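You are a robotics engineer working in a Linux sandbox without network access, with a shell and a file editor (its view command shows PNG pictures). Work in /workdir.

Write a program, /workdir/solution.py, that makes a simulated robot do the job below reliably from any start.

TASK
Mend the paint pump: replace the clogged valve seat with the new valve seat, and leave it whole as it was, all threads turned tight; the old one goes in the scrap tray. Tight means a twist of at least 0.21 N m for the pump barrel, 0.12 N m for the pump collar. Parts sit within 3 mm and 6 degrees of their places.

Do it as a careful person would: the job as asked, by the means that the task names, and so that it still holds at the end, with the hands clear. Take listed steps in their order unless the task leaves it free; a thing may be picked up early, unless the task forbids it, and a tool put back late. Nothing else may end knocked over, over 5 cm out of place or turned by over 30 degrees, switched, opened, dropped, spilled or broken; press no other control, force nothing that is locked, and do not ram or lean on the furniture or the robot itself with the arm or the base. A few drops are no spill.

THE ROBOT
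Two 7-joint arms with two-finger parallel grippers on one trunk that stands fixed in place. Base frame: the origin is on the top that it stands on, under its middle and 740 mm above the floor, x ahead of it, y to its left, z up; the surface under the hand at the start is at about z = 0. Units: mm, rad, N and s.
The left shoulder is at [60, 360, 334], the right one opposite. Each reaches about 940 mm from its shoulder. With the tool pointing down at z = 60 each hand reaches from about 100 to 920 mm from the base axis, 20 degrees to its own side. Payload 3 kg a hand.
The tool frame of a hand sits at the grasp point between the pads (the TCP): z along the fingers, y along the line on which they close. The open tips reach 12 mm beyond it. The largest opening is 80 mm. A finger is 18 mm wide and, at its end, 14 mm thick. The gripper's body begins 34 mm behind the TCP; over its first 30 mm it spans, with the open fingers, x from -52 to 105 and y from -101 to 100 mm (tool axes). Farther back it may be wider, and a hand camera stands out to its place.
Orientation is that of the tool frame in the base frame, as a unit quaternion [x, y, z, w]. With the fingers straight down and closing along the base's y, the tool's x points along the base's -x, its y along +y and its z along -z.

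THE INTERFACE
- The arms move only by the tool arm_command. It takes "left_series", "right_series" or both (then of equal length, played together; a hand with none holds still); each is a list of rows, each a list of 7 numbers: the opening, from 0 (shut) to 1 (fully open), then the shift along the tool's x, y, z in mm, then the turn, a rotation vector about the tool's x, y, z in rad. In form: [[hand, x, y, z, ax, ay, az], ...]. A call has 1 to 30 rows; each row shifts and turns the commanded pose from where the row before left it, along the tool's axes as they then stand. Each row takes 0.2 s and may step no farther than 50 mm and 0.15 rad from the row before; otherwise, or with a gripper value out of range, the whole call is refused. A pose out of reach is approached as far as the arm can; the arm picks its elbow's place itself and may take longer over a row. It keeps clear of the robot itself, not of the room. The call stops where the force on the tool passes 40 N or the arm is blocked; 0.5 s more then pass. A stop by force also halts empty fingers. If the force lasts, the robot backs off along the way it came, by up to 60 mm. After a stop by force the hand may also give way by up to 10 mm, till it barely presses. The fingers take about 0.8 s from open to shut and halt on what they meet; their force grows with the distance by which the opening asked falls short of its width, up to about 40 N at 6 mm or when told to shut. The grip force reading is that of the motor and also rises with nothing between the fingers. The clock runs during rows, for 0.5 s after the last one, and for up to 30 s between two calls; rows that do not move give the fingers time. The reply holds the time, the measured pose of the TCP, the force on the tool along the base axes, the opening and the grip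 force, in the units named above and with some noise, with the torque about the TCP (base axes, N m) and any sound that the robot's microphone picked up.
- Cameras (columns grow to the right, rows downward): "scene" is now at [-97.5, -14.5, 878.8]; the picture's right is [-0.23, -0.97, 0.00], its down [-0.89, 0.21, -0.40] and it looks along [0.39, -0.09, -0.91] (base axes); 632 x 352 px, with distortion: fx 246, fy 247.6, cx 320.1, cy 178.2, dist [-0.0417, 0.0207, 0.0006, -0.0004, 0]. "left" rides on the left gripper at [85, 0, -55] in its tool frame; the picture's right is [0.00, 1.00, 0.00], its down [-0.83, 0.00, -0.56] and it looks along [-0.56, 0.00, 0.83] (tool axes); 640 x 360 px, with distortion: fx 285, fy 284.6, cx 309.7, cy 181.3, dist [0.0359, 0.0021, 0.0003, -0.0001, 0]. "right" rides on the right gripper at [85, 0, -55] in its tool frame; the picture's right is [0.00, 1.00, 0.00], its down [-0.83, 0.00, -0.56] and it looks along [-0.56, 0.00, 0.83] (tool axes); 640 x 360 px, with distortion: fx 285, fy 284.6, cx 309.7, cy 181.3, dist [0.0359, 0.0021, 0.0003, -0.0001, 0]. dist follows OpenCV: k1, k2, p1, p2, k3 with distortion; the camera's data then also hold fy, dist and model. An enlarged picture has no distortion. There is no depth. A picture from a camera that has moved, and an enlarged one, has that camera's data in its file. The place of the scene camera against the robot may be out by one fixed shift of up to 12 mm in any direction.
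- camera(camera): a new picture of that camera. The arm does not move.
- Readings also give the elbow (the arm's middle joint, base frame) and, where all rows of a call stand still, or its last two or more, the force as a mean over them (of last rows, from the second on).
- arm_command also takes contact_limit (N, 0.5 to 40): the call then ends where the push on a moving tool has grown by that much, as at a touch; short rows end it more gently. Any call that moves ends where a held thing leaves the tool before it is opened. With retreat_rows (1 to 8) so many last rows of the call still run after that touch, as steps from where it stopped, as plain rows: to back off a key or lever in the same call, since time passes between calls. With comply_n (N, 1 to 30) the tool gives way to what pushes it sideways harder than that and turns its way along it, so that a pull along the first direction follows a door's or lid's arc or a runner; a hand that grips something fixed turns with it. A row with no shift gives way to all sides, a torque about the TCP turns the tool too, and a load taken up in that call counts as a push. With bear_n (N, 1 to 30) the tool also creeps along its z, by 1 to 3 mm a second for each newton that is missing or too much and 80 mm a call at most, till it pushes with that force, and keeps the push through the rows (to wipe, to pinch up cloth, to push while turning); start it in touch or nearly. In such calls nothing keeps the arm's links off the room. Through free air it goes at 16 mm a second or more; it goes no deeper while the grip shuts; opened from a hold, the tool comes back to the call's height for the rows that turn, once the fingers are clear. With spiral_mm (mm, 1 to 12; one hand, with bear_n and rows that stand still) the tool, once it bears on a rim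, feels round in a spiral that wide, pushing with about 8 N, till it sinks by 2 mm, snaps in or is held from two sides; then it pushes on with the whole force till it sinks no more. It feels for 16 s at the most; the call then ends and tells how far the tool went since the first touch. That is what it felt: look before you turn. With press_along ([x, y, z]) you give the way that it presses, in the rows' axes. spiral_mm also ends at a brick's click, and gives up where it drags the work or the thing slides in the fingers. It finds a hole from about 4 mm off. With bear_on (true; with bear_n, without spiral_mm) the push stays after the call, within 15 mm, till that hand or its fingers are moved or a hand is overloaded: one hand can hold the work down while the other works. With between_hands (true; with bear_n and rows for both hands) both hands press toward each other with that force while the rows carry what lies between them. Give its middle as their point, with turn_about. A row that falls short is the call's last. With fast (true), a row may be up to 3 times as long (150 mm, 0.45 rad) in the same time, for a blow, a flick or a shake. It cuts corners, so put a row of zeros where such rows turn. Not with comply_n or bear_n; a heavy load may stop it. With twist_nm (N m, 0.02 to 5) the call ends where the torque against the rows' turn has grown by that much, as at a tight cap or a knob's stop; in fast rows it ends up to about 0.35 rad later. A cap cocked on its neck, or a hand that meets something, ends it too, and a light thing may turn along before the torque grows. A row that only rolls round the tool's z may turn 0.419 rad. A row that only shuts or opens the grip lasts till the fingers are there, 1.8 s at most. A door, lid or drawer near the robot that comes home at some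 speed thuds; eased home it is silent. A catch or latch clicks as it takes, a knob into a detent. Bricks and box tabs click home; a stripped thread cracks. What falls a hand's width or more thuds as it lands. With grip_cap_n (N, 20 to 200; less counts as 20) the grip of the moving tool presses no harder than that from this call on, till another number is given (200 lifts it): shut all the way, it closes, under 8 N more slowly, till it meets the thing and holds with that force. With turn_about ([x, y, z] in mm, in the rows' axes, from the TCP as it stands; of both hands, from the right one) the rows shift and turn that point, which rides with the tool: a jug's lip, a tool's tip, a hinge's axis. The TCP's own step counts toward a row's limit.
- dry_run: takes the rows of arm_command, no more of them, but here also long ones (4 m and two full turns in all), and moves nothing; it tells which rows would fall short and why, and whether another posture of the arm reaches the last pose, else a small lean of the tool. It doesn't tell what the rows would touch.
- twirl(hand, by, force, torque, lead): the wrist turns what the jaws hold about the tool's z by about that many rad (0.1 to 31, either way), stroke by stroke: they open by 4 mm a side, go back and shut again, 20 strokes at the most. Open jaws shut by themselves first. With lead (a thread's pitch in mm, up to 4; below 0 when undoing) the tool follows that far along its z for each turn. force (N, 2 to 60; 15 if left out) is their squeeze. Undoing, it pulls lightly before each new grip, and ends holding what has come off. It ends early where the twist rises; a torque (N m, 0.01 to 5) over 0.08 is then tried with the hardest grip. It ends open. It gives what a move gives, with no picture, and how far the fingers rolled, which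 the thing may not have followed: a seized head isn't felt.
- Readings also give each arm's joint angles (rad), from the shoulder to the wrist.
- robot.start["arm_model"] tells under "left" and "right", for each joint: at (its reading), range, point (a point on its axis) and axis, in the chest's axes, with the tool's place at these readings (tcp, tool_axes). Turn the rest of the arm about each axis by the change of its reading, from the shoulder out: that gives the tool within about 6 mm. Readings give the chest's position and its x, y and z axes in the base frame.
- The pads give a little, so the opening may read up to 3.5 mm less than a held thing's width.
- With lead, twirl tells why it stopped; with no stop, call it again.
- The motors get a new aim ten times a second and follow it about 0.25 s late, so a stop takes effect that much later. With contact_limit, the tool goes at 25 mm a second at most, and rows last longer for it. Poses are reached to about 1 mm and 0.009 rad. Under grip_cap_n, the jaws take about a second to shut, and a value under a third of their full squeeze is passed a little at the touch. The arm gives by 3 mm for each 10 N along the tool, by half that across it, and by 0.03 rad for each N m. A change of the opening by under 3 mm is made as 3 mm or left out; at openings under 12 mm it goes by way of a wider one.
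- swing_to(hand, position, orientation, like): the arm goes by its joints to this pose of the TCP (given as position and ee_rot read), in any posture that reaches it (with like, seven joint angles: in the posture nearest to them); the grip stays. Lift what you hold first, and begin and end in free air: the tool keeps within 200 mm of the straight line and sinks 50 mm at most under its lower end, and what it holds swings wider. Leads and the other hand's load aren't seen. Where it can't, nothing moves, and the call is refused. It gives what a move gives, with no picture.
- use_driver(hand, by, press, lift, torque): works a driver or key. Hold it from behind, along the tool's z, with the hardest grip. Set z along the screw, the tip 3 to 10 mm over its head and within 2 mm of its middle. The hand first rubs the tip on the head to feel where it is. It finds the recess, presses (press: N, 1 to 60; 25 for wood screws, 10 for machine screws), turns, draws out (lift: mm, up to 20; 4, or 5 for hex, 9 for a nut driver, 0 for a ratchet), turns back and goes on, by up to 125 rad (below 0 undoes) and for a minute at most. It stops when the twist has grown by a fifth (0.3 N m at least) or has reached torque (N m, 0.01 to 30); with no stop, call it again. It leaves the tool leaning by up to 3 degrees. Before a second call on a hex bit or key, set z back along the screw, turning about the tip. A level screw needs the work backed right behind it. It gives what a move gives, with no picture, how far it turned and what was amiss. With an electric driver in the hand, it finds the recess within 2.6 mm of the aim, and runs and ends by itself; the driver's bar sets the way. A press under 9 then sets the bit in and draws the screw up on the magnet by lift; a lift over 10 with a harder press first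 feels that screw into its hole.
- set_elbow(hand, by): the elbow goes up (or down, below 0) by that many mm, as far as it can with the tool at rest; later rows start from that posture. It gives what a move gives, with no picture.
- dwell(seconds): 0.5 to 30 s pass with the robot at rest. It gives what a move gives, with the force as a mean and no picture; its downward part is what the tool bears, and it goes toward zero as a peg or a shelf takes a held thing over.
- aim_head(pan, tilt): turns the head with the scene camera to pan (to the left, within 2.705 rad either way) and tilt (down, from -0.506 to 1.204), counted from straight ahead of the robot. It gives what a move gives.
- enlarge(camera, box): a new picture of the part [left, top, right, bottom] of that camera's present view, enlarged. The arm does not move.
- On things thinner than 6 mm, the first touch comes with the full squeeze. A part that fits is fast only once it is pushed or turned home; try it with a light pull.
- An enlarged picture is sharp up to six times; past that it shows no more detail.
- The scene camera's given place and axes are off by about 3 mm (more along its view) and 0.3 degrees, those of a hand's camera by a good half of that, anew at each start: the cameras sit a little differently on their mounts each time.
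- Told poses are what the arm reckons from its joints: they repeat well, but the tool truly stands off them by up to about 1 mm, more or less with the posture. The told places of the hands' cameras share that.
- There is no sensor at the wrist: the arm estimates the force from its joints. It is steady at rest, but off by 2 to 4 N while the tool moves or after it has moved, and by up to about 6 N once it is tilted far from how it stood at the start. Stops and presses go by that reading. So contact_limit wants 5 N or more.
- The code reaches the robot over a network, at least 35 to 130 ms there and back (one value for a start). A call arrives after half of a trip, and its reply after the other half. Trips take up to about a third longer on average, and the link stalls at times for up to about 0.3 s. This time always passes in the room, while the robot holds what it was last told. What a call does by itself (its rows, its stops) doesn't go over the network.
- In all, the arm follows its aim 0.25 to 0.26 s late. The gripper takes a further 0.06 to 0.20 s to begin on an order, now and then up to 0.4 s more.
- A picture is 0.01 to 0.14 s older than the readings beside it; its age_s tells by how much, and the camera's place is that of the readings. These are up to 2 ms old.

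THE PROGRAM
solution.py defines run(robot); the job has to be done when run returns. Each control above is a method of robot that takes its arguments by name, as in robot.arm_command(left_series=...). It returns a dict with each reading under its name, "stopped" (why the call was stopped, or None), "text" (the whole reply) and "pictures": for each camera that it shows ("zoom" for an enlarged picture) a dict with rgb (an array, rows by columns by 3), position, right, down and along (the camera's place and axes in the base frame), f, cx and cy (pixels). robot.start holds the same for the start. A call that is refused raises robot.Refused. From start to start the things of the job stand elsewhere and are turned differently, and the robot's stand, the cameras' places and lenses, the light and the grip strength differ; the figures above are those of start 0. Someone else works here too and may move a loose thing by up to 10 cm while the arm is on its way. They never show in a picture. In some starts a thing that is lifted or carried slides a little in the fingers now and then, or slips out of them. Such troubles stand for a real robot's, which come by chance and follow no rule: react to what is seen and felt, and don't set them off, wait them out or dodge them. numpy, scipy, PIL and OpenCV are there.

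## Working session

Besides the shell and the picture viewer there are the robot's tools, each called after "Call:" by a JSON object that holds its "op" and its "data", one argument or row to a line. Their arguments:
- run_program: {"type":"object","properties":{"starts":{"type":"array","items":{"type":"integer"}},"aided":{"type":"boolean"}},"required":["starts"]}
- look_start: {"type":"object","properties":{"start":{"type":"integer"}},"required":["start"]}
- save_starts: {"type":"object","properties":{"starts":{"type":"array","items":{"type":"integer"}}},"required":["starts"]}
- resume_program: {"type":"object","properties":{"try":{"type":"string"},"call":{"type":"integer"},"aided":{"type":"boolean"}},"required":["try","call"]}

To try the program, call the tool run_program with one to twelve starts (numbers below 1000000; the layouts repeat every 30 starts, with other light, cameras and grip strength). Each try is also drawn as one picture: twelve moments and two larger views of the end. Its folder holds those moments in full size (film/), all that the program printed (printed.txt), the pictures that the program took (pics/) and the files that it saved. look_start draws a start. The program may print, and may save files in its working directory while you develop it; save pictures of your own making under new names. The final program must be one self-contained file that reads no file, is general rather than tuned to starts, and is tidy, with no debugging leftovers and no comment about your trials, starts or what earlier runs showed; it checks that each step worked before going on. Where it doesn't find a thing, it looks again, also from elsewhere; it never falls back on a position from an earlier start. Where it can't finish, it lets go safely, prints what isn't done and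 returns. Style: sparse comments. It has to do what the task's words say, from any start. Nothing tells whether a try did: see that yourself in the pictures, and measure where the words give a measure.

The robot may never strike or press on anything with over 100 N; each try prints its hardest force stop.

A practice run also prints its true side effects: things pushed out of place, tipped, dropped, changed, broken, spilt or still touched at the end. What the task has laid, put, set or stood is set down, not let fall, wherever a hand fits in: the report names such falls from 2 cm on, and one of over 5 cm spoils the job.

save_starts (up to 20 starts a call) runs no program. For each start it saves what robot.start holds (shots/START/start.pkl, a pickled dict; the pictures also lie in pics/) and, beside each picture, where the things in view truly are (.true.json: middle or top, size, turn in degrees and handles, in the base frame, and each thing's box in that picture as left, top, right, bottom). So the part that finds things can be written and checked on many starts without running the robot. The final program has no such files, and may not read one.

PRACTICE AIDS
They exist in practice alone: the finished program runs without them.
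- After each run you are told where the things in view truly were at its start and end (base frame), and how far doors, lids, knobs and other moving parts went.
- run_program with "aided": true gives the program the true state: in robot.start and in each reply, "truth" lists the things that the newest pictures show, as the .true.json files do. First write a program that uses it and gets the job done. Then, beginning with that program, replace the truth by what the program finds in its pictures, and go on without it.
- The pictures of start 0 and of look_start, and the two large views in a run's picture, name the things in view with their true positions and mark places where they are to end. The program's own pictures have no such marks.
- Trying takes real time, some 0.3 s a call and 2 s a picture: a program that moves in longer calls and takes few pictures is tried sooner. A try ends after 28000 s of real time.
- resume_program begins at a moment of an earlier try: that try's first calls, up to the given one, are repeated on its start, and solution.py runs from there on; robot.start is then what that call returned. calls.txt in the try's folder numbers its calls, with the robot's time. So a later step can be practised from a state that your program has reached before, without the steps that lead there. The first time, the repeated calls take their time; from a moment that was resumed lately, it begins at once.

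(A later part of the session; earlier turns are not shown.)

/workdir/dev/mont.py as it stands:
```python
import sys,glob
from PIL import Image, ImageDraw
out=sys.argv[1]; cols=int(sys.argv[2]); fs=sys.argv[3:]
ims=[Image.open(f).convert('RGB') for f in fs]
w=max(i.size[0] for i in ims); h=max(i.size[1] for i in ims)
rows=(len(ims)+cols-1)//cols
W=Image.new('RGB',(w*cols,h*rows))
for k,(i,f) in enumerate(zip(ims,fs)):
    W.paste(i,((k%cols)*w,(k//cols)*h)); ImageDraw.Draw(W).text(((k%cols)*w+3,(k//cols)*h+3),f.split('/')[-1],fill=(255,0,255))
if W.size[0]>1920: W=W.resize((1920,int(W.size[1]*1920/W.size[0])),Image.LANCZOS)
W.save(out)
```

```bash
cd /workdir; cat dev/a1.py
```

```text
import numpy as np, time, pickle
from scipy.spatial.transform import Rotation as Rot
np.set_printoptions(precision=2, suppress=True, linewidth=200)
def log(*a):
    with open('log.txt','a') as f: print(*a,file=f)
DOWN = np.diag([-1., 1, -1]); UP=np.array([0,0,1.])
def turn(axis, angle):
    x,y,z=axis
    K=np.array([[0,-z,y],[z,0,-x],[-y,x,0]])
    return np.eye(3)+np.sin(angle)*K+(1-np.cos(angle))*K@K
def down(yaw=0., tilt=0.):
    return turn(UP,yaw)@DOWN@turn((0,1,0),tilt)
class Fail(Exception): pass
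def block(x,y,z,step=14):
    g=[np.linspace(a,b,max(2,int(np.ceil((b-a)/step))+1)) for a,b in (x,y,z)]
    P=np.stack(np.meshgrid(*g),-1).reshape(-1,3)
    return P[((P==P.min(0))|(P==P.max(0))).any(1)]
BODY=np.vstack([block((-24,24),(-101,101),(-100,-34)),block((-52,-24),(-16,16),(-80,-38)),block((24,102),(-20,20),(-85,-42))])
def hand_points(w):
    f=np.vstack([block((-9,9),(w/2,w/2+14),(-10,12),9),block((-10,10),(w/2+4,w/2+28),(-34,-14),10)])
    return np.vstack([BODY,f,f*[1,-1,1]])
class Cyl:
    def __init__(s,xy,r,top): s.xy=np.array(xy[:2],float); s.r=r; s.top=top
    def dist(s,P):
        a=np.hypot(P[:,0]-s.xy[0],P[:,1]-s.xy[1])-s.r; b=P[:,2]-s.top
        return np.hypot(np.maximum(a,0),np.maximum(b,0))+np.minimum(np.maximum(a,b),0)
class Box:
    def __init__(s,xy,yaw,half,top,tent=False): s.xy=np.array(xy[:2],float); s.yaw=yaw; s.half=half; s.top=top; s.tent=tent
    def dist(s,P):
        L=np.abs((P[:,:2]-s.xy)@turn(UP,s.yaw)[:2,:2])
        d=np.c_[L-s.half,P[:,2]-s.top]
        if s.tent: d[:,1]=(L[:,1]-s.half[1]*(1-P[:,2]/s.top))*s.top/np.hypot(s.top,s.half[1])-4
        return np.linalg.norm(np.maximum(d,0),axis=1)+np.minimum(d.max(1),0)
class Arm:
    def __init__(s, robot, side):
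        s.robot=robot; s.side=side; s.take(robot.start); s.g=1.; s.sync()
        m=robot.start['arm_model'][side]; c=np.array(robot.start['chest position'])
        s.at=np.array(m['at']); s.rng=np.array(m['range']); s.pt=np.array(m['point'])+c; s.ax=np.array(m['axis']); s.ax/=np.linalg.norm(s.ax,axis=1)[:,None]
        s.tcp=np.array(m['tcp'])+c; s.R0=np.array(m['tool_axes']).T; s.sign=s.ax[0,2]
    def fk(s,q):
        R=np.eye(3); t=np.zeros(3); P=[];A=[]
        for i in range(7):
            P.append(R@s.pt[i]+t); A.append(R@s.ax[i])
            Ri=turn(s.ax[i],q[i]-s.at[i]); t=t+R@(s.pt[i]-Ri@s.pt[i]); R=R@Ri
        return R@s.tcp+t,R@s.R0,np.array(P),np.array(A)
    def ik(s,p,R):
        az=np.arctan2(*(p-s.pt[0])[1::-1]); yaw=np.arctan2(R[1,1],R[0,1])-np.pi/2; mid=s.rng[6].mean()
        q=np.array([s.sign*az,0.2,0,2.3,0,0.7,(s.sign*(az-yaw)-mid+np.pi)%(2*np.pi)+mid-np.pi]); free=[0,1,3,4,5,6]
        for it in range(30):
            t,Q,P,A=s.fk(q)
            e=np.r_[(p-t)/300,Rot.from_matrix(R@Q.T).as_rotvec()]
            if np.linalg.norm(e)<3e-4:
                return q if (q>s.rng[:,0]+0.05).all() and (q<s.rng[:,1]-0.05).all() and q[3]>0.9 else None
            J=np.vstack([np.cross(A,t-P).T/300,A.T])[:,free]
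            d=J.T@np.linalg.solve(J@J.T+1e-4*np.eye(6),e)
            q[free]+=d*min(1,0.5/np.abs(d).max())
    def sync(s): s.cp=s.p.copy(); s.cR=s.R.copy()
    def take(s,r):
        s.r=r
        s.p=np.array(r[s.side+'_position'],float); s.R=Rot.from_quat(r[s.side+'_ee_rot']).as_matrix()
        s.w=r[s.side+'_grip_width']; s.f=np.array(r[s.side+'_force']); s.t=np.array(r[s.side+'_ft_torque']); s.q=np.array(r[s.side+'_joint angles'])
        return r
    def show(s,tag=''):
        yaw=np.degrees(np.arctan2(-s.R[1,0],-s.R[0,0]))
        extra=[l[:110] for l in s.r['text'].split('\n') if not l.startswith(('left_','right_','chest','head pan','time_s','left joints','right joints'))]
        log(f"[{tag}] t={s.r['time_s']} p={s.p} yaw={yaw:.1f} z={np.degrees(s.R[:2,2]).round(1)} w={s.w} f={s.f} tz={s.t[2]} q3={s.q[2]:.2f} {extra or ''}")
    def cmd(s,rows,**kw):
        r=s.take(s.robot.arm_command(**{s.side+'_series':[[float(v) for v in r] for r in rows]},**kw))
        for w in rows:
            s.cp=s.cp+s.cR@np.array(w[1:4],float); s.cR=s.cR@Rot.from_rotvec(w[4:7]).as_matrix()
        if r['stopped'] or 'bear_n' in kw or 'comply_n' in kw: s.sync()
        return r
    def line(s,p,R=None,step=30,**kw):
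        R=s.cR if R is None else R
        d=np.array(p,float)-s.cp; rv=Rot.from_matrix(s.cR.T@R).as_rotvec()
        n=max(1,int(np.ceil(max(np.linalg.norm(d)/step,np.linalg.norm(rv)/0.14))))
        rows=[[s.g,*((s.cR@Rot.from_rotvec(rv*i/n).as_matrix()).T@d/n),*(rv/n)] for i in range(n)]
        for i in range(0,n,30):
            if s.cmd(rows[i:i+30],**kw)['stopped']: return False
        return True
    def settle(s,p,R,tol=0.4):
        for i in range(4):
            e=np.array(p)-s.p; er=Rot.from_matrix(R@s.R.T).as_rotvec()
            if np.linalg.norm(e[:2])<tol and abs(e[2])<2*tol and np.linalg.norm(er)<0.012: break
            s.line(s.cp+e*0.7,Rot.from_rotvec(er*0.5).as_matrix()@s.cR)
    def swing(s,p,R,q=None):
        q=s.ik(p,R) if q is None else q
        s.take(s.robot.swing_to(hand=s.side,position=[float(v) for v in p],orientation=Rot.from_matrix(R).as_quat().tolist(),like=q.tolist()))
        s.cp=np.array(p,float); s.cR=R
        if s.r['stopped']: s.sync(); s.show('swing stopped')
    def grip(s,w,**kw):
        s.g=min(1.,w/80)
        return s.cmd([[s.g,0,0,0,0,0,0]],**kw)
    def roll(s,by,lead=0,rate=0.4,**kw):
        n=int(np.ceil(abs(by)/rate))
        return s.cmd([[s.g,0,0,by/n*lead/2/np.pi,0,0,by/n]]*n,**kw)
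    def gap(s,q,w,obs):
        p,R,P,A=s.fk(q)
        pts=hand_points(w)@R.T+p
        C=np.array([p-R[:,2]*135,P[6],P[5],*(P[5]+(P[3]-P[5])*k for k in (.25,.5,.75))]); rad=np.array([62,58,62,62,62,62])
        return min(min(o.dist(pts).min(),(o.dist(C)-rad).min()) for o in obs)
#          foot height radius tcp width
PARTS={'head':(256,28,60,16,30,'pump head'),'collar':(214,16,22,14,44,'pump collar'),'plunger':(204,64,13,51,12,'pump plunger'),'barrel':(132,92,20,73,38,'pump barrel'),
 'spring':(174,30,10,24,20,'spring'),'cage':(147,35,13,21,25,'poppet cage'),'poppet':(150,18,8,19.5,16,'steel poppet'),'old':(136,20,13,24.5,18,'clogged valve seat'),'new':(136,20,13,24.5,18,'valve seat')}
ORDER=['old','poppet','cage','spring','barrel','plunger','collar','head']
class Job:
    def __init__(s,robot):
        s.robot=robot; s.a=Arm(robot,'right'); s.l=Arm(robot,'left'); s.T={}; s.note(robot.start)
        s.stack=list(ORDER); s.loose={}
    def note(s,r):
        for o in r.get('truth',[]):
            old=s.T.get(o['name'])
            s.T[o['name']]=o
        return {o['name']:o for o in r.get('truth',[])}
    def obstacles(s,skip=None):
        o=[Cyl(s.axis,79,122),Cyl(s.axis,20,144),Cyl((0,0),68,50),Cyl((0,0),42,900),Cyl((60,360),115,420),s.leaflet,s.tray]
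        o+=[Cyl(s.axis,PARTS[n][2],PARTS[n][0]+PARTS[n][1]) for n in s.stack if n!=skip]
        o+=[Cyl(p,PARTS[n][2],p[2]+PARTS[n][1]) for n,p in s.loose.items() if n!=skip]
        return o
    def top(s): return max([144]+[PARTS[n][0]+PARTS[n][1] for n in s.stack])
    def travel(s,p,R,held=None):
        a=s.a; p=np.array(p,float); obs=s.obstacles()
        extra=None
        if held:
            r=PARTS[held][2]; extra=block((-20,60 if held=='head' else r),(-min(r,20),min(r,20)),(0,PARTS[held][3]),10)
        def free(q0,q1):
            for k in np.linspace(0,1,14)[1:-1]:
                q=q0+(q1-q0)*k
                if a.gap(q,a.w,obs)<2: return False
                if held:
                    t,Q,_,_=a.fk(q)
                    if min(o.dist(extra@Q.T+t).min() for o in obs)<5: return False
            return True
        for z in (0,*range(int(max(a.cp[2],p[2])),460,25)):
            way=[(np.r_[a.cp[:2],z],a.cR)]*int(z>a.cp[2]+3)+[(np.r_[p[:2],z],R)]*int(z>p[2]+3)+[(p,R)]
            qs=[a.q]+[a.ik(*w) for w in way]
            if all(q is not None for q in qs) and all(free(u,v) for u,v in zip(qs,qs[1:])):
                for w,q in zip(way,qs[1:]):
                    a.swing(*w,q); s.check(held)
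                return
        raise Fail(f'no way to {p}')
    def check(s,held):
        if held and s.a.w<PARTS[held][4]-5:
            s.a.show('DROPPED '+held); log('since lift',s.a.r['time_s']-s.t0); raise Fail('dropped '+held)
    def grasps(s,foot,n,obs,tilts=(0,),R0=None):
        best=None
        for tilt in tilts:
            for yaw in np.radians(np.arange(-90,270,15)):
                R=down(yaw,tilt); p=foot+UP*PARTS[n][3]
                qs=[s.a.ik(p+UP*h,R) for h in (0,60,220)]
                if any(q is None for q in qs): continue
                g=min(s.a.gap(q,PARTS[n][4]+20,obs) for q in qs)
                sc=min(g,22)-abs(yaw-np.pi/2)*4-abs(tilt)*30
                if g>4 and (best is None or sc>best[0]): best=(sc,R)
        return best
    def spot(s,n):
        best=None; obs=s.obstacles(); H=PARTS[n][1]
        cands=[np.r_[s.axis+r*np.array([np.cos(t),np.sin(t)]),0] for r in (150,180,220,260,300) for t in np.radians(np.arange(0,360,15))]
        for c in cands:
            d=min(o.dist((c+UP*5)[None])[0] for o in obs)
            if d<PARTS[n][2]+25 or c[1]<-380: continue
            me=Cyl(c,PARTS[n][2],H)
            if any(s.a.gap(q,45,[me])<15 for q in s.reserved): continue
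            b=s.grasps(c,n,obs)
            if b:
                sc=b[0]-np.linalg.norm(c[:2]-s.axis)*0.1
                if best is None or sc>best[0]: best=(sc,c,b[1])
            if best and best[0]>22-np.linalg.norm(c[:2]-s.axis)*0.1-6: break
        log('spot',n,best[:2])
        return best[1:]
    def lower(s,z,held):
        a=s.a
        a.line(np.r_[a.cp[:2],z-4],step=1.5,contact_limit=6); s.check(held)
        return a.p[2]-z
    def lift_off(s,n,R=None):
        a=s.a; foot,h,r,tcp,w,_=PARTS[n]; R=down(np.pi/2)
        p=np.r_[s.axis,foot+tcp]
        a.grip(w+20)
        s.travel(np.r_[s.axis,s.top()+25],R)
        a.line(p); a.settle(p,R); a.grip(0,grip_cap_n=200); a.show('grip '+n)
        s.raise_(n)
    def raise_(s,n):
        a=s.a; s.stack.remove(n); s.t0=a.r['time_s']
        a.line(np.r_[s.axis,s.top()+PARTS[n][3]+(22 if n=='head' else 12)],step=10); s.check(n); a.show('lifted')
    def park(s,n,c,R):
        a=s.a; tcp=PARTS[n][3]
        s.travel(c+UP*(tcp+35),R,n)
        a.line(c+UP*(tcp+5),step=12); s.check(n)
        e=s.lower(c[2]+tcp,n); a.show(f'parked {n} dz={e:.1f}'); log('   held',a.r['time_s']-s.t0)
        a.grip(PARTS[n][4]+20); a.line(c+UP*(PARTS[n][1]+35)); s.loose[n]=c; s.rot[n]=R
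    def fetch(s,n):
        a=s.a; foot,h,r,tcp,w,name=PARTS[n]; a.grip(w+20)
        for k in range(3):
            c=s.loose[n]; R=s.rot.get(n)
            if R is None: R=s.grasps(c,n,s.obstacles(n),(0,0.15,0.3,-0.15,-0.3,-0.5))[1]
            s.travel(c+UP*(h+40),R)
            o=s.note(s.robot.camera(camera='right')).get(name)
            if o is None:
                o=s.note(s.robot.camera(camera='scene')).get(name); log('not seen by hand',o)
                if o is None: raise Fail('lost '+n)
            now=np.r_[o['centre'][:2],c[2]]
            if n=='head': t=np.radians(o['yaw']); now[:2]-=20.7*np.array([np.cos(t),np.sin(t)])
            if np.linalg.norm(now-c)<2.5 and o['tilt']<10: break
            log('MOVED',n,c,o); s.loose[n]=now
            if o['tilt']>10: raise Fail('tipped')
            s.rot[n]=down(np.radians(o['yaw']+180)) if n=='head' else None
        p=c+UP*tcp; a.line(p); a.settle(p,R); a.grip(0); a.show('grip '+n); del s.loose[n]; s.t0=a.r['time_s']
        a.line(p+UP*30,step=12); s.check(n)
        return turn(UP,np.pi/2-(np.arctan2(R[1,1],R[0,1])-np.pi/2))@R
    def insert(s,n,R,rest=0):
        a=s.a; foot,h,r,tcp,w,name=PARTS[n]
        entry=s.top()
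        s.travel(np.r_[s.axis,entry+tcp+12],R,n)
        p=np.r_[s.axis,entry+tcp+2.5]; a.line(p,step=8); a.settle(p,R); s.check(n)
        o=s.note(s.robot.camera(camera='right')).get(name); log('   in hand',o and (o['centre'],o['tilt'],o['yaw']),a.p)
        if n=='barrel':
            a.line(np.r_[a.cp[:2],foot+tcp+16],step=4,contact_limit=8); a.show('over stack')
        if n=='collar':
            a.line(np.r_[a.cp[:2],foot+tcp+16],step=3,contact_limit=8); a.show('over rod')
        if n=='head':
            a.line(np.r_[a.cp[:2],foot+tcp-8],step=1.5,contact_limit=22); e=a.p[2]-foot-tcp
        else: e=s.lower(foot+tcp+rest,n)
        a.show(f'inserted {n} dz={e:.1f}'); log('   held',a.r['time_s']-s.t0); s.stack.append(n)
    def leave(s,n):
        a=s.a; a.grip(PARTS[n][4]+20); a.line(np.r_[s.axis,s.top()+25])
        o=s.note(s.robot.camera(camera='right')).get(PARTS[n][5]); log('   now',n,o and (o['centre'],o['tilt'],o['yaw']))
    def unscrew(s,n,strokes):
        a=s.a; foot,h,r,tcp,w,_=PARTS[n]; a.grip(w+20); S=4.4
        q=a.ik(np.r_[s.axis,230],down(0)); mid=q[6]-a.rng[6].mean(); R=down(mid-S/2)
        s.travel(np.r_[s.axis,s.top()+25],down(np.pi/2)); a.swing(a.cp,down(mid)); a.roll(S/2)
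        for k in range(9):
            rise=k*S*3/2/np.pi
            p=np.r_[s.axis,max(235,foot+tcp+rise) if n=='collar' else foot+tcp+rise]; a.line(p,R); a.settle(p,R,0.6); a.grip(0)
            s.t0=a.r['time_s']
            if k==0: a.roll(-0.4,3,0.1); a.roll(-S+0.4,3)
            else: a.roll(-S,3)
            a.show('unscrew'); s.check(n)
            if k+1>=strokes:
                z=a.p[2]; a.line(a.cp+UP*3,step=1.5); a.show('pull')
                if a.p[2]-z>2 and a.f[2]>-5: break
                a.line(a.cp-UP*3)
            a.grip(w+20); a.roll(S)
        s.raise_(n)
    def screw(s,n,torque):
        a=s.a; foot,h,r,tcp,w,name=PARTS[n]; S=4.4
        q=a.ik(np.r_[s.axis,230],down(0)); mid=q[6]-a.rng[6].mean(); R=down(mid+S/2)
        z=a.p[2]; by=mid+S/2-np.pi/2
        a.roll(-by); a.show('back')
        for k in range(8):
            a.line(a.cp-UP*1.0)
            r=a.roll(S,3,0.3,twist_nm=0.25); a.show('screw'); 
            o=s.note(s.robot.camera(camera='right')).get(name); log('   now',n,o and (o['centre'],o['tilt'],o['yaw']))
            if r['stopped'] or o['foot_top_z'][0]<=foot+2: break
            a.grip(w+20); z=max(a.p[2],238.5) if n=='collar' else a.p[2]
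            a.roll(-S); p=np.r_[s.axis,z]; a.line(p,R); a.settle(p,R,0.6); a.grip(0)
        a.grip(w+20); p=np.r_[s.axis,237 if n=='collar' else foot+tcp]; a.line(p); a.line(p,down(np.pi/2)); a.settle(p,down(np.pi/2))
        a.take(s.robot.twirl(hand='right',by=6.,force=30,torque=torque,lead=3)); a.sync(); a.show('twirl'); a.g=a.w/80
        a.line(a.cp,down(np.pi/2))
    def run(s):
        a=s.a; s.rot={}
        s.l.swing(np.array([250,520,450.]),down(0))
        s.axis=np.array(s.T['pump collar']['centre'][:2])
        L=s.T['leaflet']; s.leaflet=Box(L['centre'],np.radians(L['yaw']),(210,97),265,True)
        L=s.T['pump scrap']; s.tray=Box(L['top'],np.radians(L['yaw']),(65,50),28)
        for dy in (0,-150,150):
            if 'valve seat' in s.T: break
            s.travel(np.r_[s.axis+[100,dy],400],down(np.pi/2)); s.note(s.robot.camera(camera='right'))
        s.loose['new']=np.r_[s.T['valve seat']['centre'][:2],0]
        b=s.grasps(s.loose['new'],'new',s.obstacles('new'),(0,0.15,0.3,-0.15,-0.3,-0.5)); log('new',s.loose['new'],b and b[0])
        s.reserved=[a.ik(s.loose['new']+UP*24,b[1])]
        best=None
        for u in (-35,0,35):
            for v in (-20,0,20):
                c=np.r_[s.tray.xy,4]+turn(UP,s.tray.yaw)@[u,v,0]
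                b=s.grasps(c,'old',[o for o in s.obstacles() if o is not s.tray],(0,0.15,0.3))
                if b and (best is None or b[0]-np.hypot(u,v)*0.1>best[0]): best=(b[0]-np.hypot(u,v)*0.1,c,b[1])
        log('tray',best and best[:2]); scrap=best[1:]; s.reserved.append(a.ik(best[1]+UP*24,best[2]))
        lid={'spring':np.radians(200),'cage':np.radians(-20),'poppet':np.radians(90)}
        for n in ORDER[::-1]:
            if n=='old': c,R=scrap
            elif n in lid: c=np.r_[s.axis+52*np.array([np.cos(lid[n]),np.sin(lid[n])]),122]; R=down(lid[n]%np.pi+ (np.pi if n=='spring' else 0)) if n!='poppet' else down(np.pi/2); R=down(np.pi/2) if n=='poppet' else down(np.radians(20 if n=='spring' else 160))
            else: c,R=s.spot(n)
            if n in ('collar','barrel'): s.unscrew(n,4 if n=='collar' else 6)
            else: s.lift_off(n)
            tray=s.tray
            if n=='old': s.tray=Cyl((0,0),1,1)
            s.park(n,c,R); s.tray=tray
        for n in ['new']+ORDER[1:]:
            R=s.fetch(n)
            s.insert(n,R,{'barrel':8,'collar':4}.get(n,0))
            if n in ('collar','barrel'): s.screw(n,0.3 if n=='barrel' else 0.18)
            s.leave(n)
        s.travel(np.r_[s.axis+[0,-200],400],down(np.pi/2))
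def run(robot):
    j=Job(robot)
    try: j.run(); print('DONE')
    except Fail as e:
        print('FAIL',e); log('FAIL',e); robot.dwell(seconds=4)
        j.a.line(np.r_[j.a.cp[:2],420]); j.a.swing(np.array([300,-500,450.]),down(0))
        for o in robot.camera(camera='scene')['truth']:
            if 'tilt' in o and o['name'] not in ('leaflet','paint tub','table easel','scrap tray'): log('   ',o['name'],o['centre'],o['tilt'])
        robot.enlarge(camera='scene',box=[180,90,460,300])
```

```bash
cd /workdir; ls runs; ls runs/011_start0 runs/011_start0/pics runs/007_start0/pics shots/0 shots/0/pics; cat shots/0/pics/000_scene.true.json | head -150
```

```text
002_start1
003_start0
004_start0
005_start0
006_start0
007_start0
008_start0
009_start0
010_start0
011_start0
012_start0
013_start0
013_start5
013_start7
013_start8
014_start0
runs/007_start0/pics:
080_zoom.json
080_zoom.png
084_zoom.json
084_zoom.png
088_zoom.json
088_zoom.png
095_zoom.json
095_zoom.png
098_zoom.json
098_zoom.png
109_right.json
109_right.png
117_right.json
117_right.png

runs/011_start0:
calls.txt
film
film.png
log.txt
pics
printed.txt
solution.py

runs/011_start0/pics:
145_zoom.json
145_zoom.png
149_zoom.json
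149_zoom.png
157_zoom.json
157_zoom.png
159_zoom.json
159_zoom.png
167_zoom.json
167_zoom.png
171_zoom.json
171_zoom.png
176_zoom.json
176_zoom.png
183_zoom.json
183_zoom.png
187_zoom.json
187_zoom.png
191_zoom.json
191_zoom.png

shots/0:
pics
start.pkl

shots/0/pics:
000_left.json
000_left.png
000_left.true.json
000_right.json
000_right.png
000_right.true.json
000_scene.json
000_scene.png
000_scene.true.json
{"time_s": 0.0, "things": [{"name": "valve seat", "centre": [371.0, -109.0, 10.0], "size": [25.0, 25.0, 20.0], "yaw": 58.0, "tilt": 0, "foot_top_z": [0.0, 20.0], "box": [315, 156, 321, 162]}, {"name": "pump barrel", "centre": [350.0, 100.0, 178.0], "size": [39.0, 39.0, 92.0], "yaw": -90.0, "tilt": 0, "foot_top_z": [132.0, 224.0], "box": [250, 148, 266, 165]}, {"name": "pump collar", "centre": [350.0, 100.0, 222.0], "size": [44.0, 44.0, 16.0], "yaw": -90.0, "tilt": 0, "foot_top_z": [214.0, 230.0], "box": [246, 139, 262, 153]}, {"name": "pump head", "centre": [350.0, 79.0, 270.0], "size": [77.0, 36.0, 28.0], "yaw": -90.0, "tilt": 0, "foot_top_z": [256.0, 284.0], "box": [242, 129, 270, 144]}, {"name": "pump scrap", "top": [188.0, -114.0, 4.0], "size": [124.0, 94.0], "yaw": -144.0}, {"name": "leaflet", "centre": [615.0, 11.0, 133.0], "size": [420.0, 193.0, 265.0], "yaw": -88.0, "tilt": 0, "foot_top_z": [0.0, 265.0], "box": [205, 49, 331, 146]}, {"name": "paint tub", "centre": [350.0, 100.0, 72.0], "size": [158.0, 158.0, 144.0], "yaw": -90.0, "tilt": 0, "foot_top_z": [0.0, 144.0], "box": [238, 142, 285, 191]}]}
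```

View /workdir/start0/pics/000_scene.png

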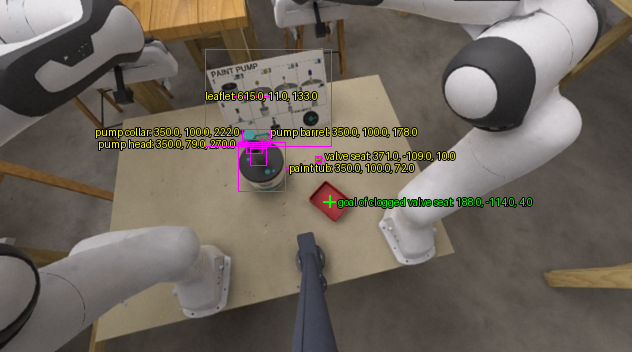

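```bash
cd /workdir; python dev/mont.py /tmp/m1.png 3 runs/011_start0/pics/*_zoom.png; python dev/mont.py /tmp/m2.png 3 runs/007_start0/pics/*.png; cat runs/011_start0/pics/145_zoom.json; ls runs/00[3-6]*/pics runs/012*/pics runs/008*/pics runs/009*/pics runs/010*/pics runs/002*/pics
```

```text
{"position": [480.7, -355.1, 173.7], "right": [-1.0, -0.0045, 0.0042], "down": [-0.0013, 0.8269, 0.5624], "along": [-0.0061, 0.5624, -0.8269], "f": 602.7, "cx": 319.3, "cy": 108.5, "age_s": 0.117}runs/002_start1/pics:
000_left.json
000_left.png
000_right.json
000_right.png
000_scene.json
000_scene.png

runs/003_start0/pics:
000_left.json
000_left.png
000_right.json
000_right.png
000_scene.json
000_scene.png
001_zoom.json
001_zoom.png
002_zoom.json
002_zoom.png
003_zoom.json
003_zoom.png
004_zoom.json
004_zoom.png
005_zoom.json
005_zoom.png
006_zoom.json
006_zoom.png
007_zoom.json
007_zoom.png

runs/004_start0/pics:
000_left.json
000_left.png
000_right.json
000_right.png
000_scene.json
000_scene.png
006_right.json
006_right.png
010_right.json
010_right.png
011_zoom.json
011_zoom.png
016_right.json
016_right.png
017_zoom.json
017_zoom.png

runs/005_start0/pics:
000_left.json
000_left.png
000_right.json
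000_right.png
000_scene.json
000_scene.png
022_right.json
022_right.png
037_right.json
037_right.png
039_right.json
039_right.png
041_right.json
041_right.png

runs/006_start0/pics:
049_right.json
049_right.png
053_zoom.json
053_zoom.png
057_right.json
057_right.png
060_right.json
060_right.png
063_right.json
063_right.png
066_right.json
066_right.png
069_right.json
069_right.png

runs/008_start0/pics:
133_right.json
133_right.png
135_zoom.json
135_zoom.png
146_zoom.json
146_zoom.png
149_zoom.json
149_zoom.png
156_zoom.json
156_zoom.png
158_zoom.json
158_zoom.png
167_zoom.json
167_zoom.png

runs/009_start0/pics:
139_right.json
139_right.png
144_right.json
144_right.png
148_right.json
148_right.png
152_right.json
152_right.png

runs/010_start0/pics:
138_right.json
138_right.png
140_right.json
140_right.png
142_right.json
142_right.png

runs/012_start0/pics:
000_left.json
000_left.png
000_right.json
000_right.png
000_scene.json
000_scene.png
003_zoom.json
003_zoom.png
006_zoom.json
006_zoom.png
012_zoom.json
012_zoom.png
014_zoom.json
014_zoom.png
016_zoom.json
016_zoom.png
```

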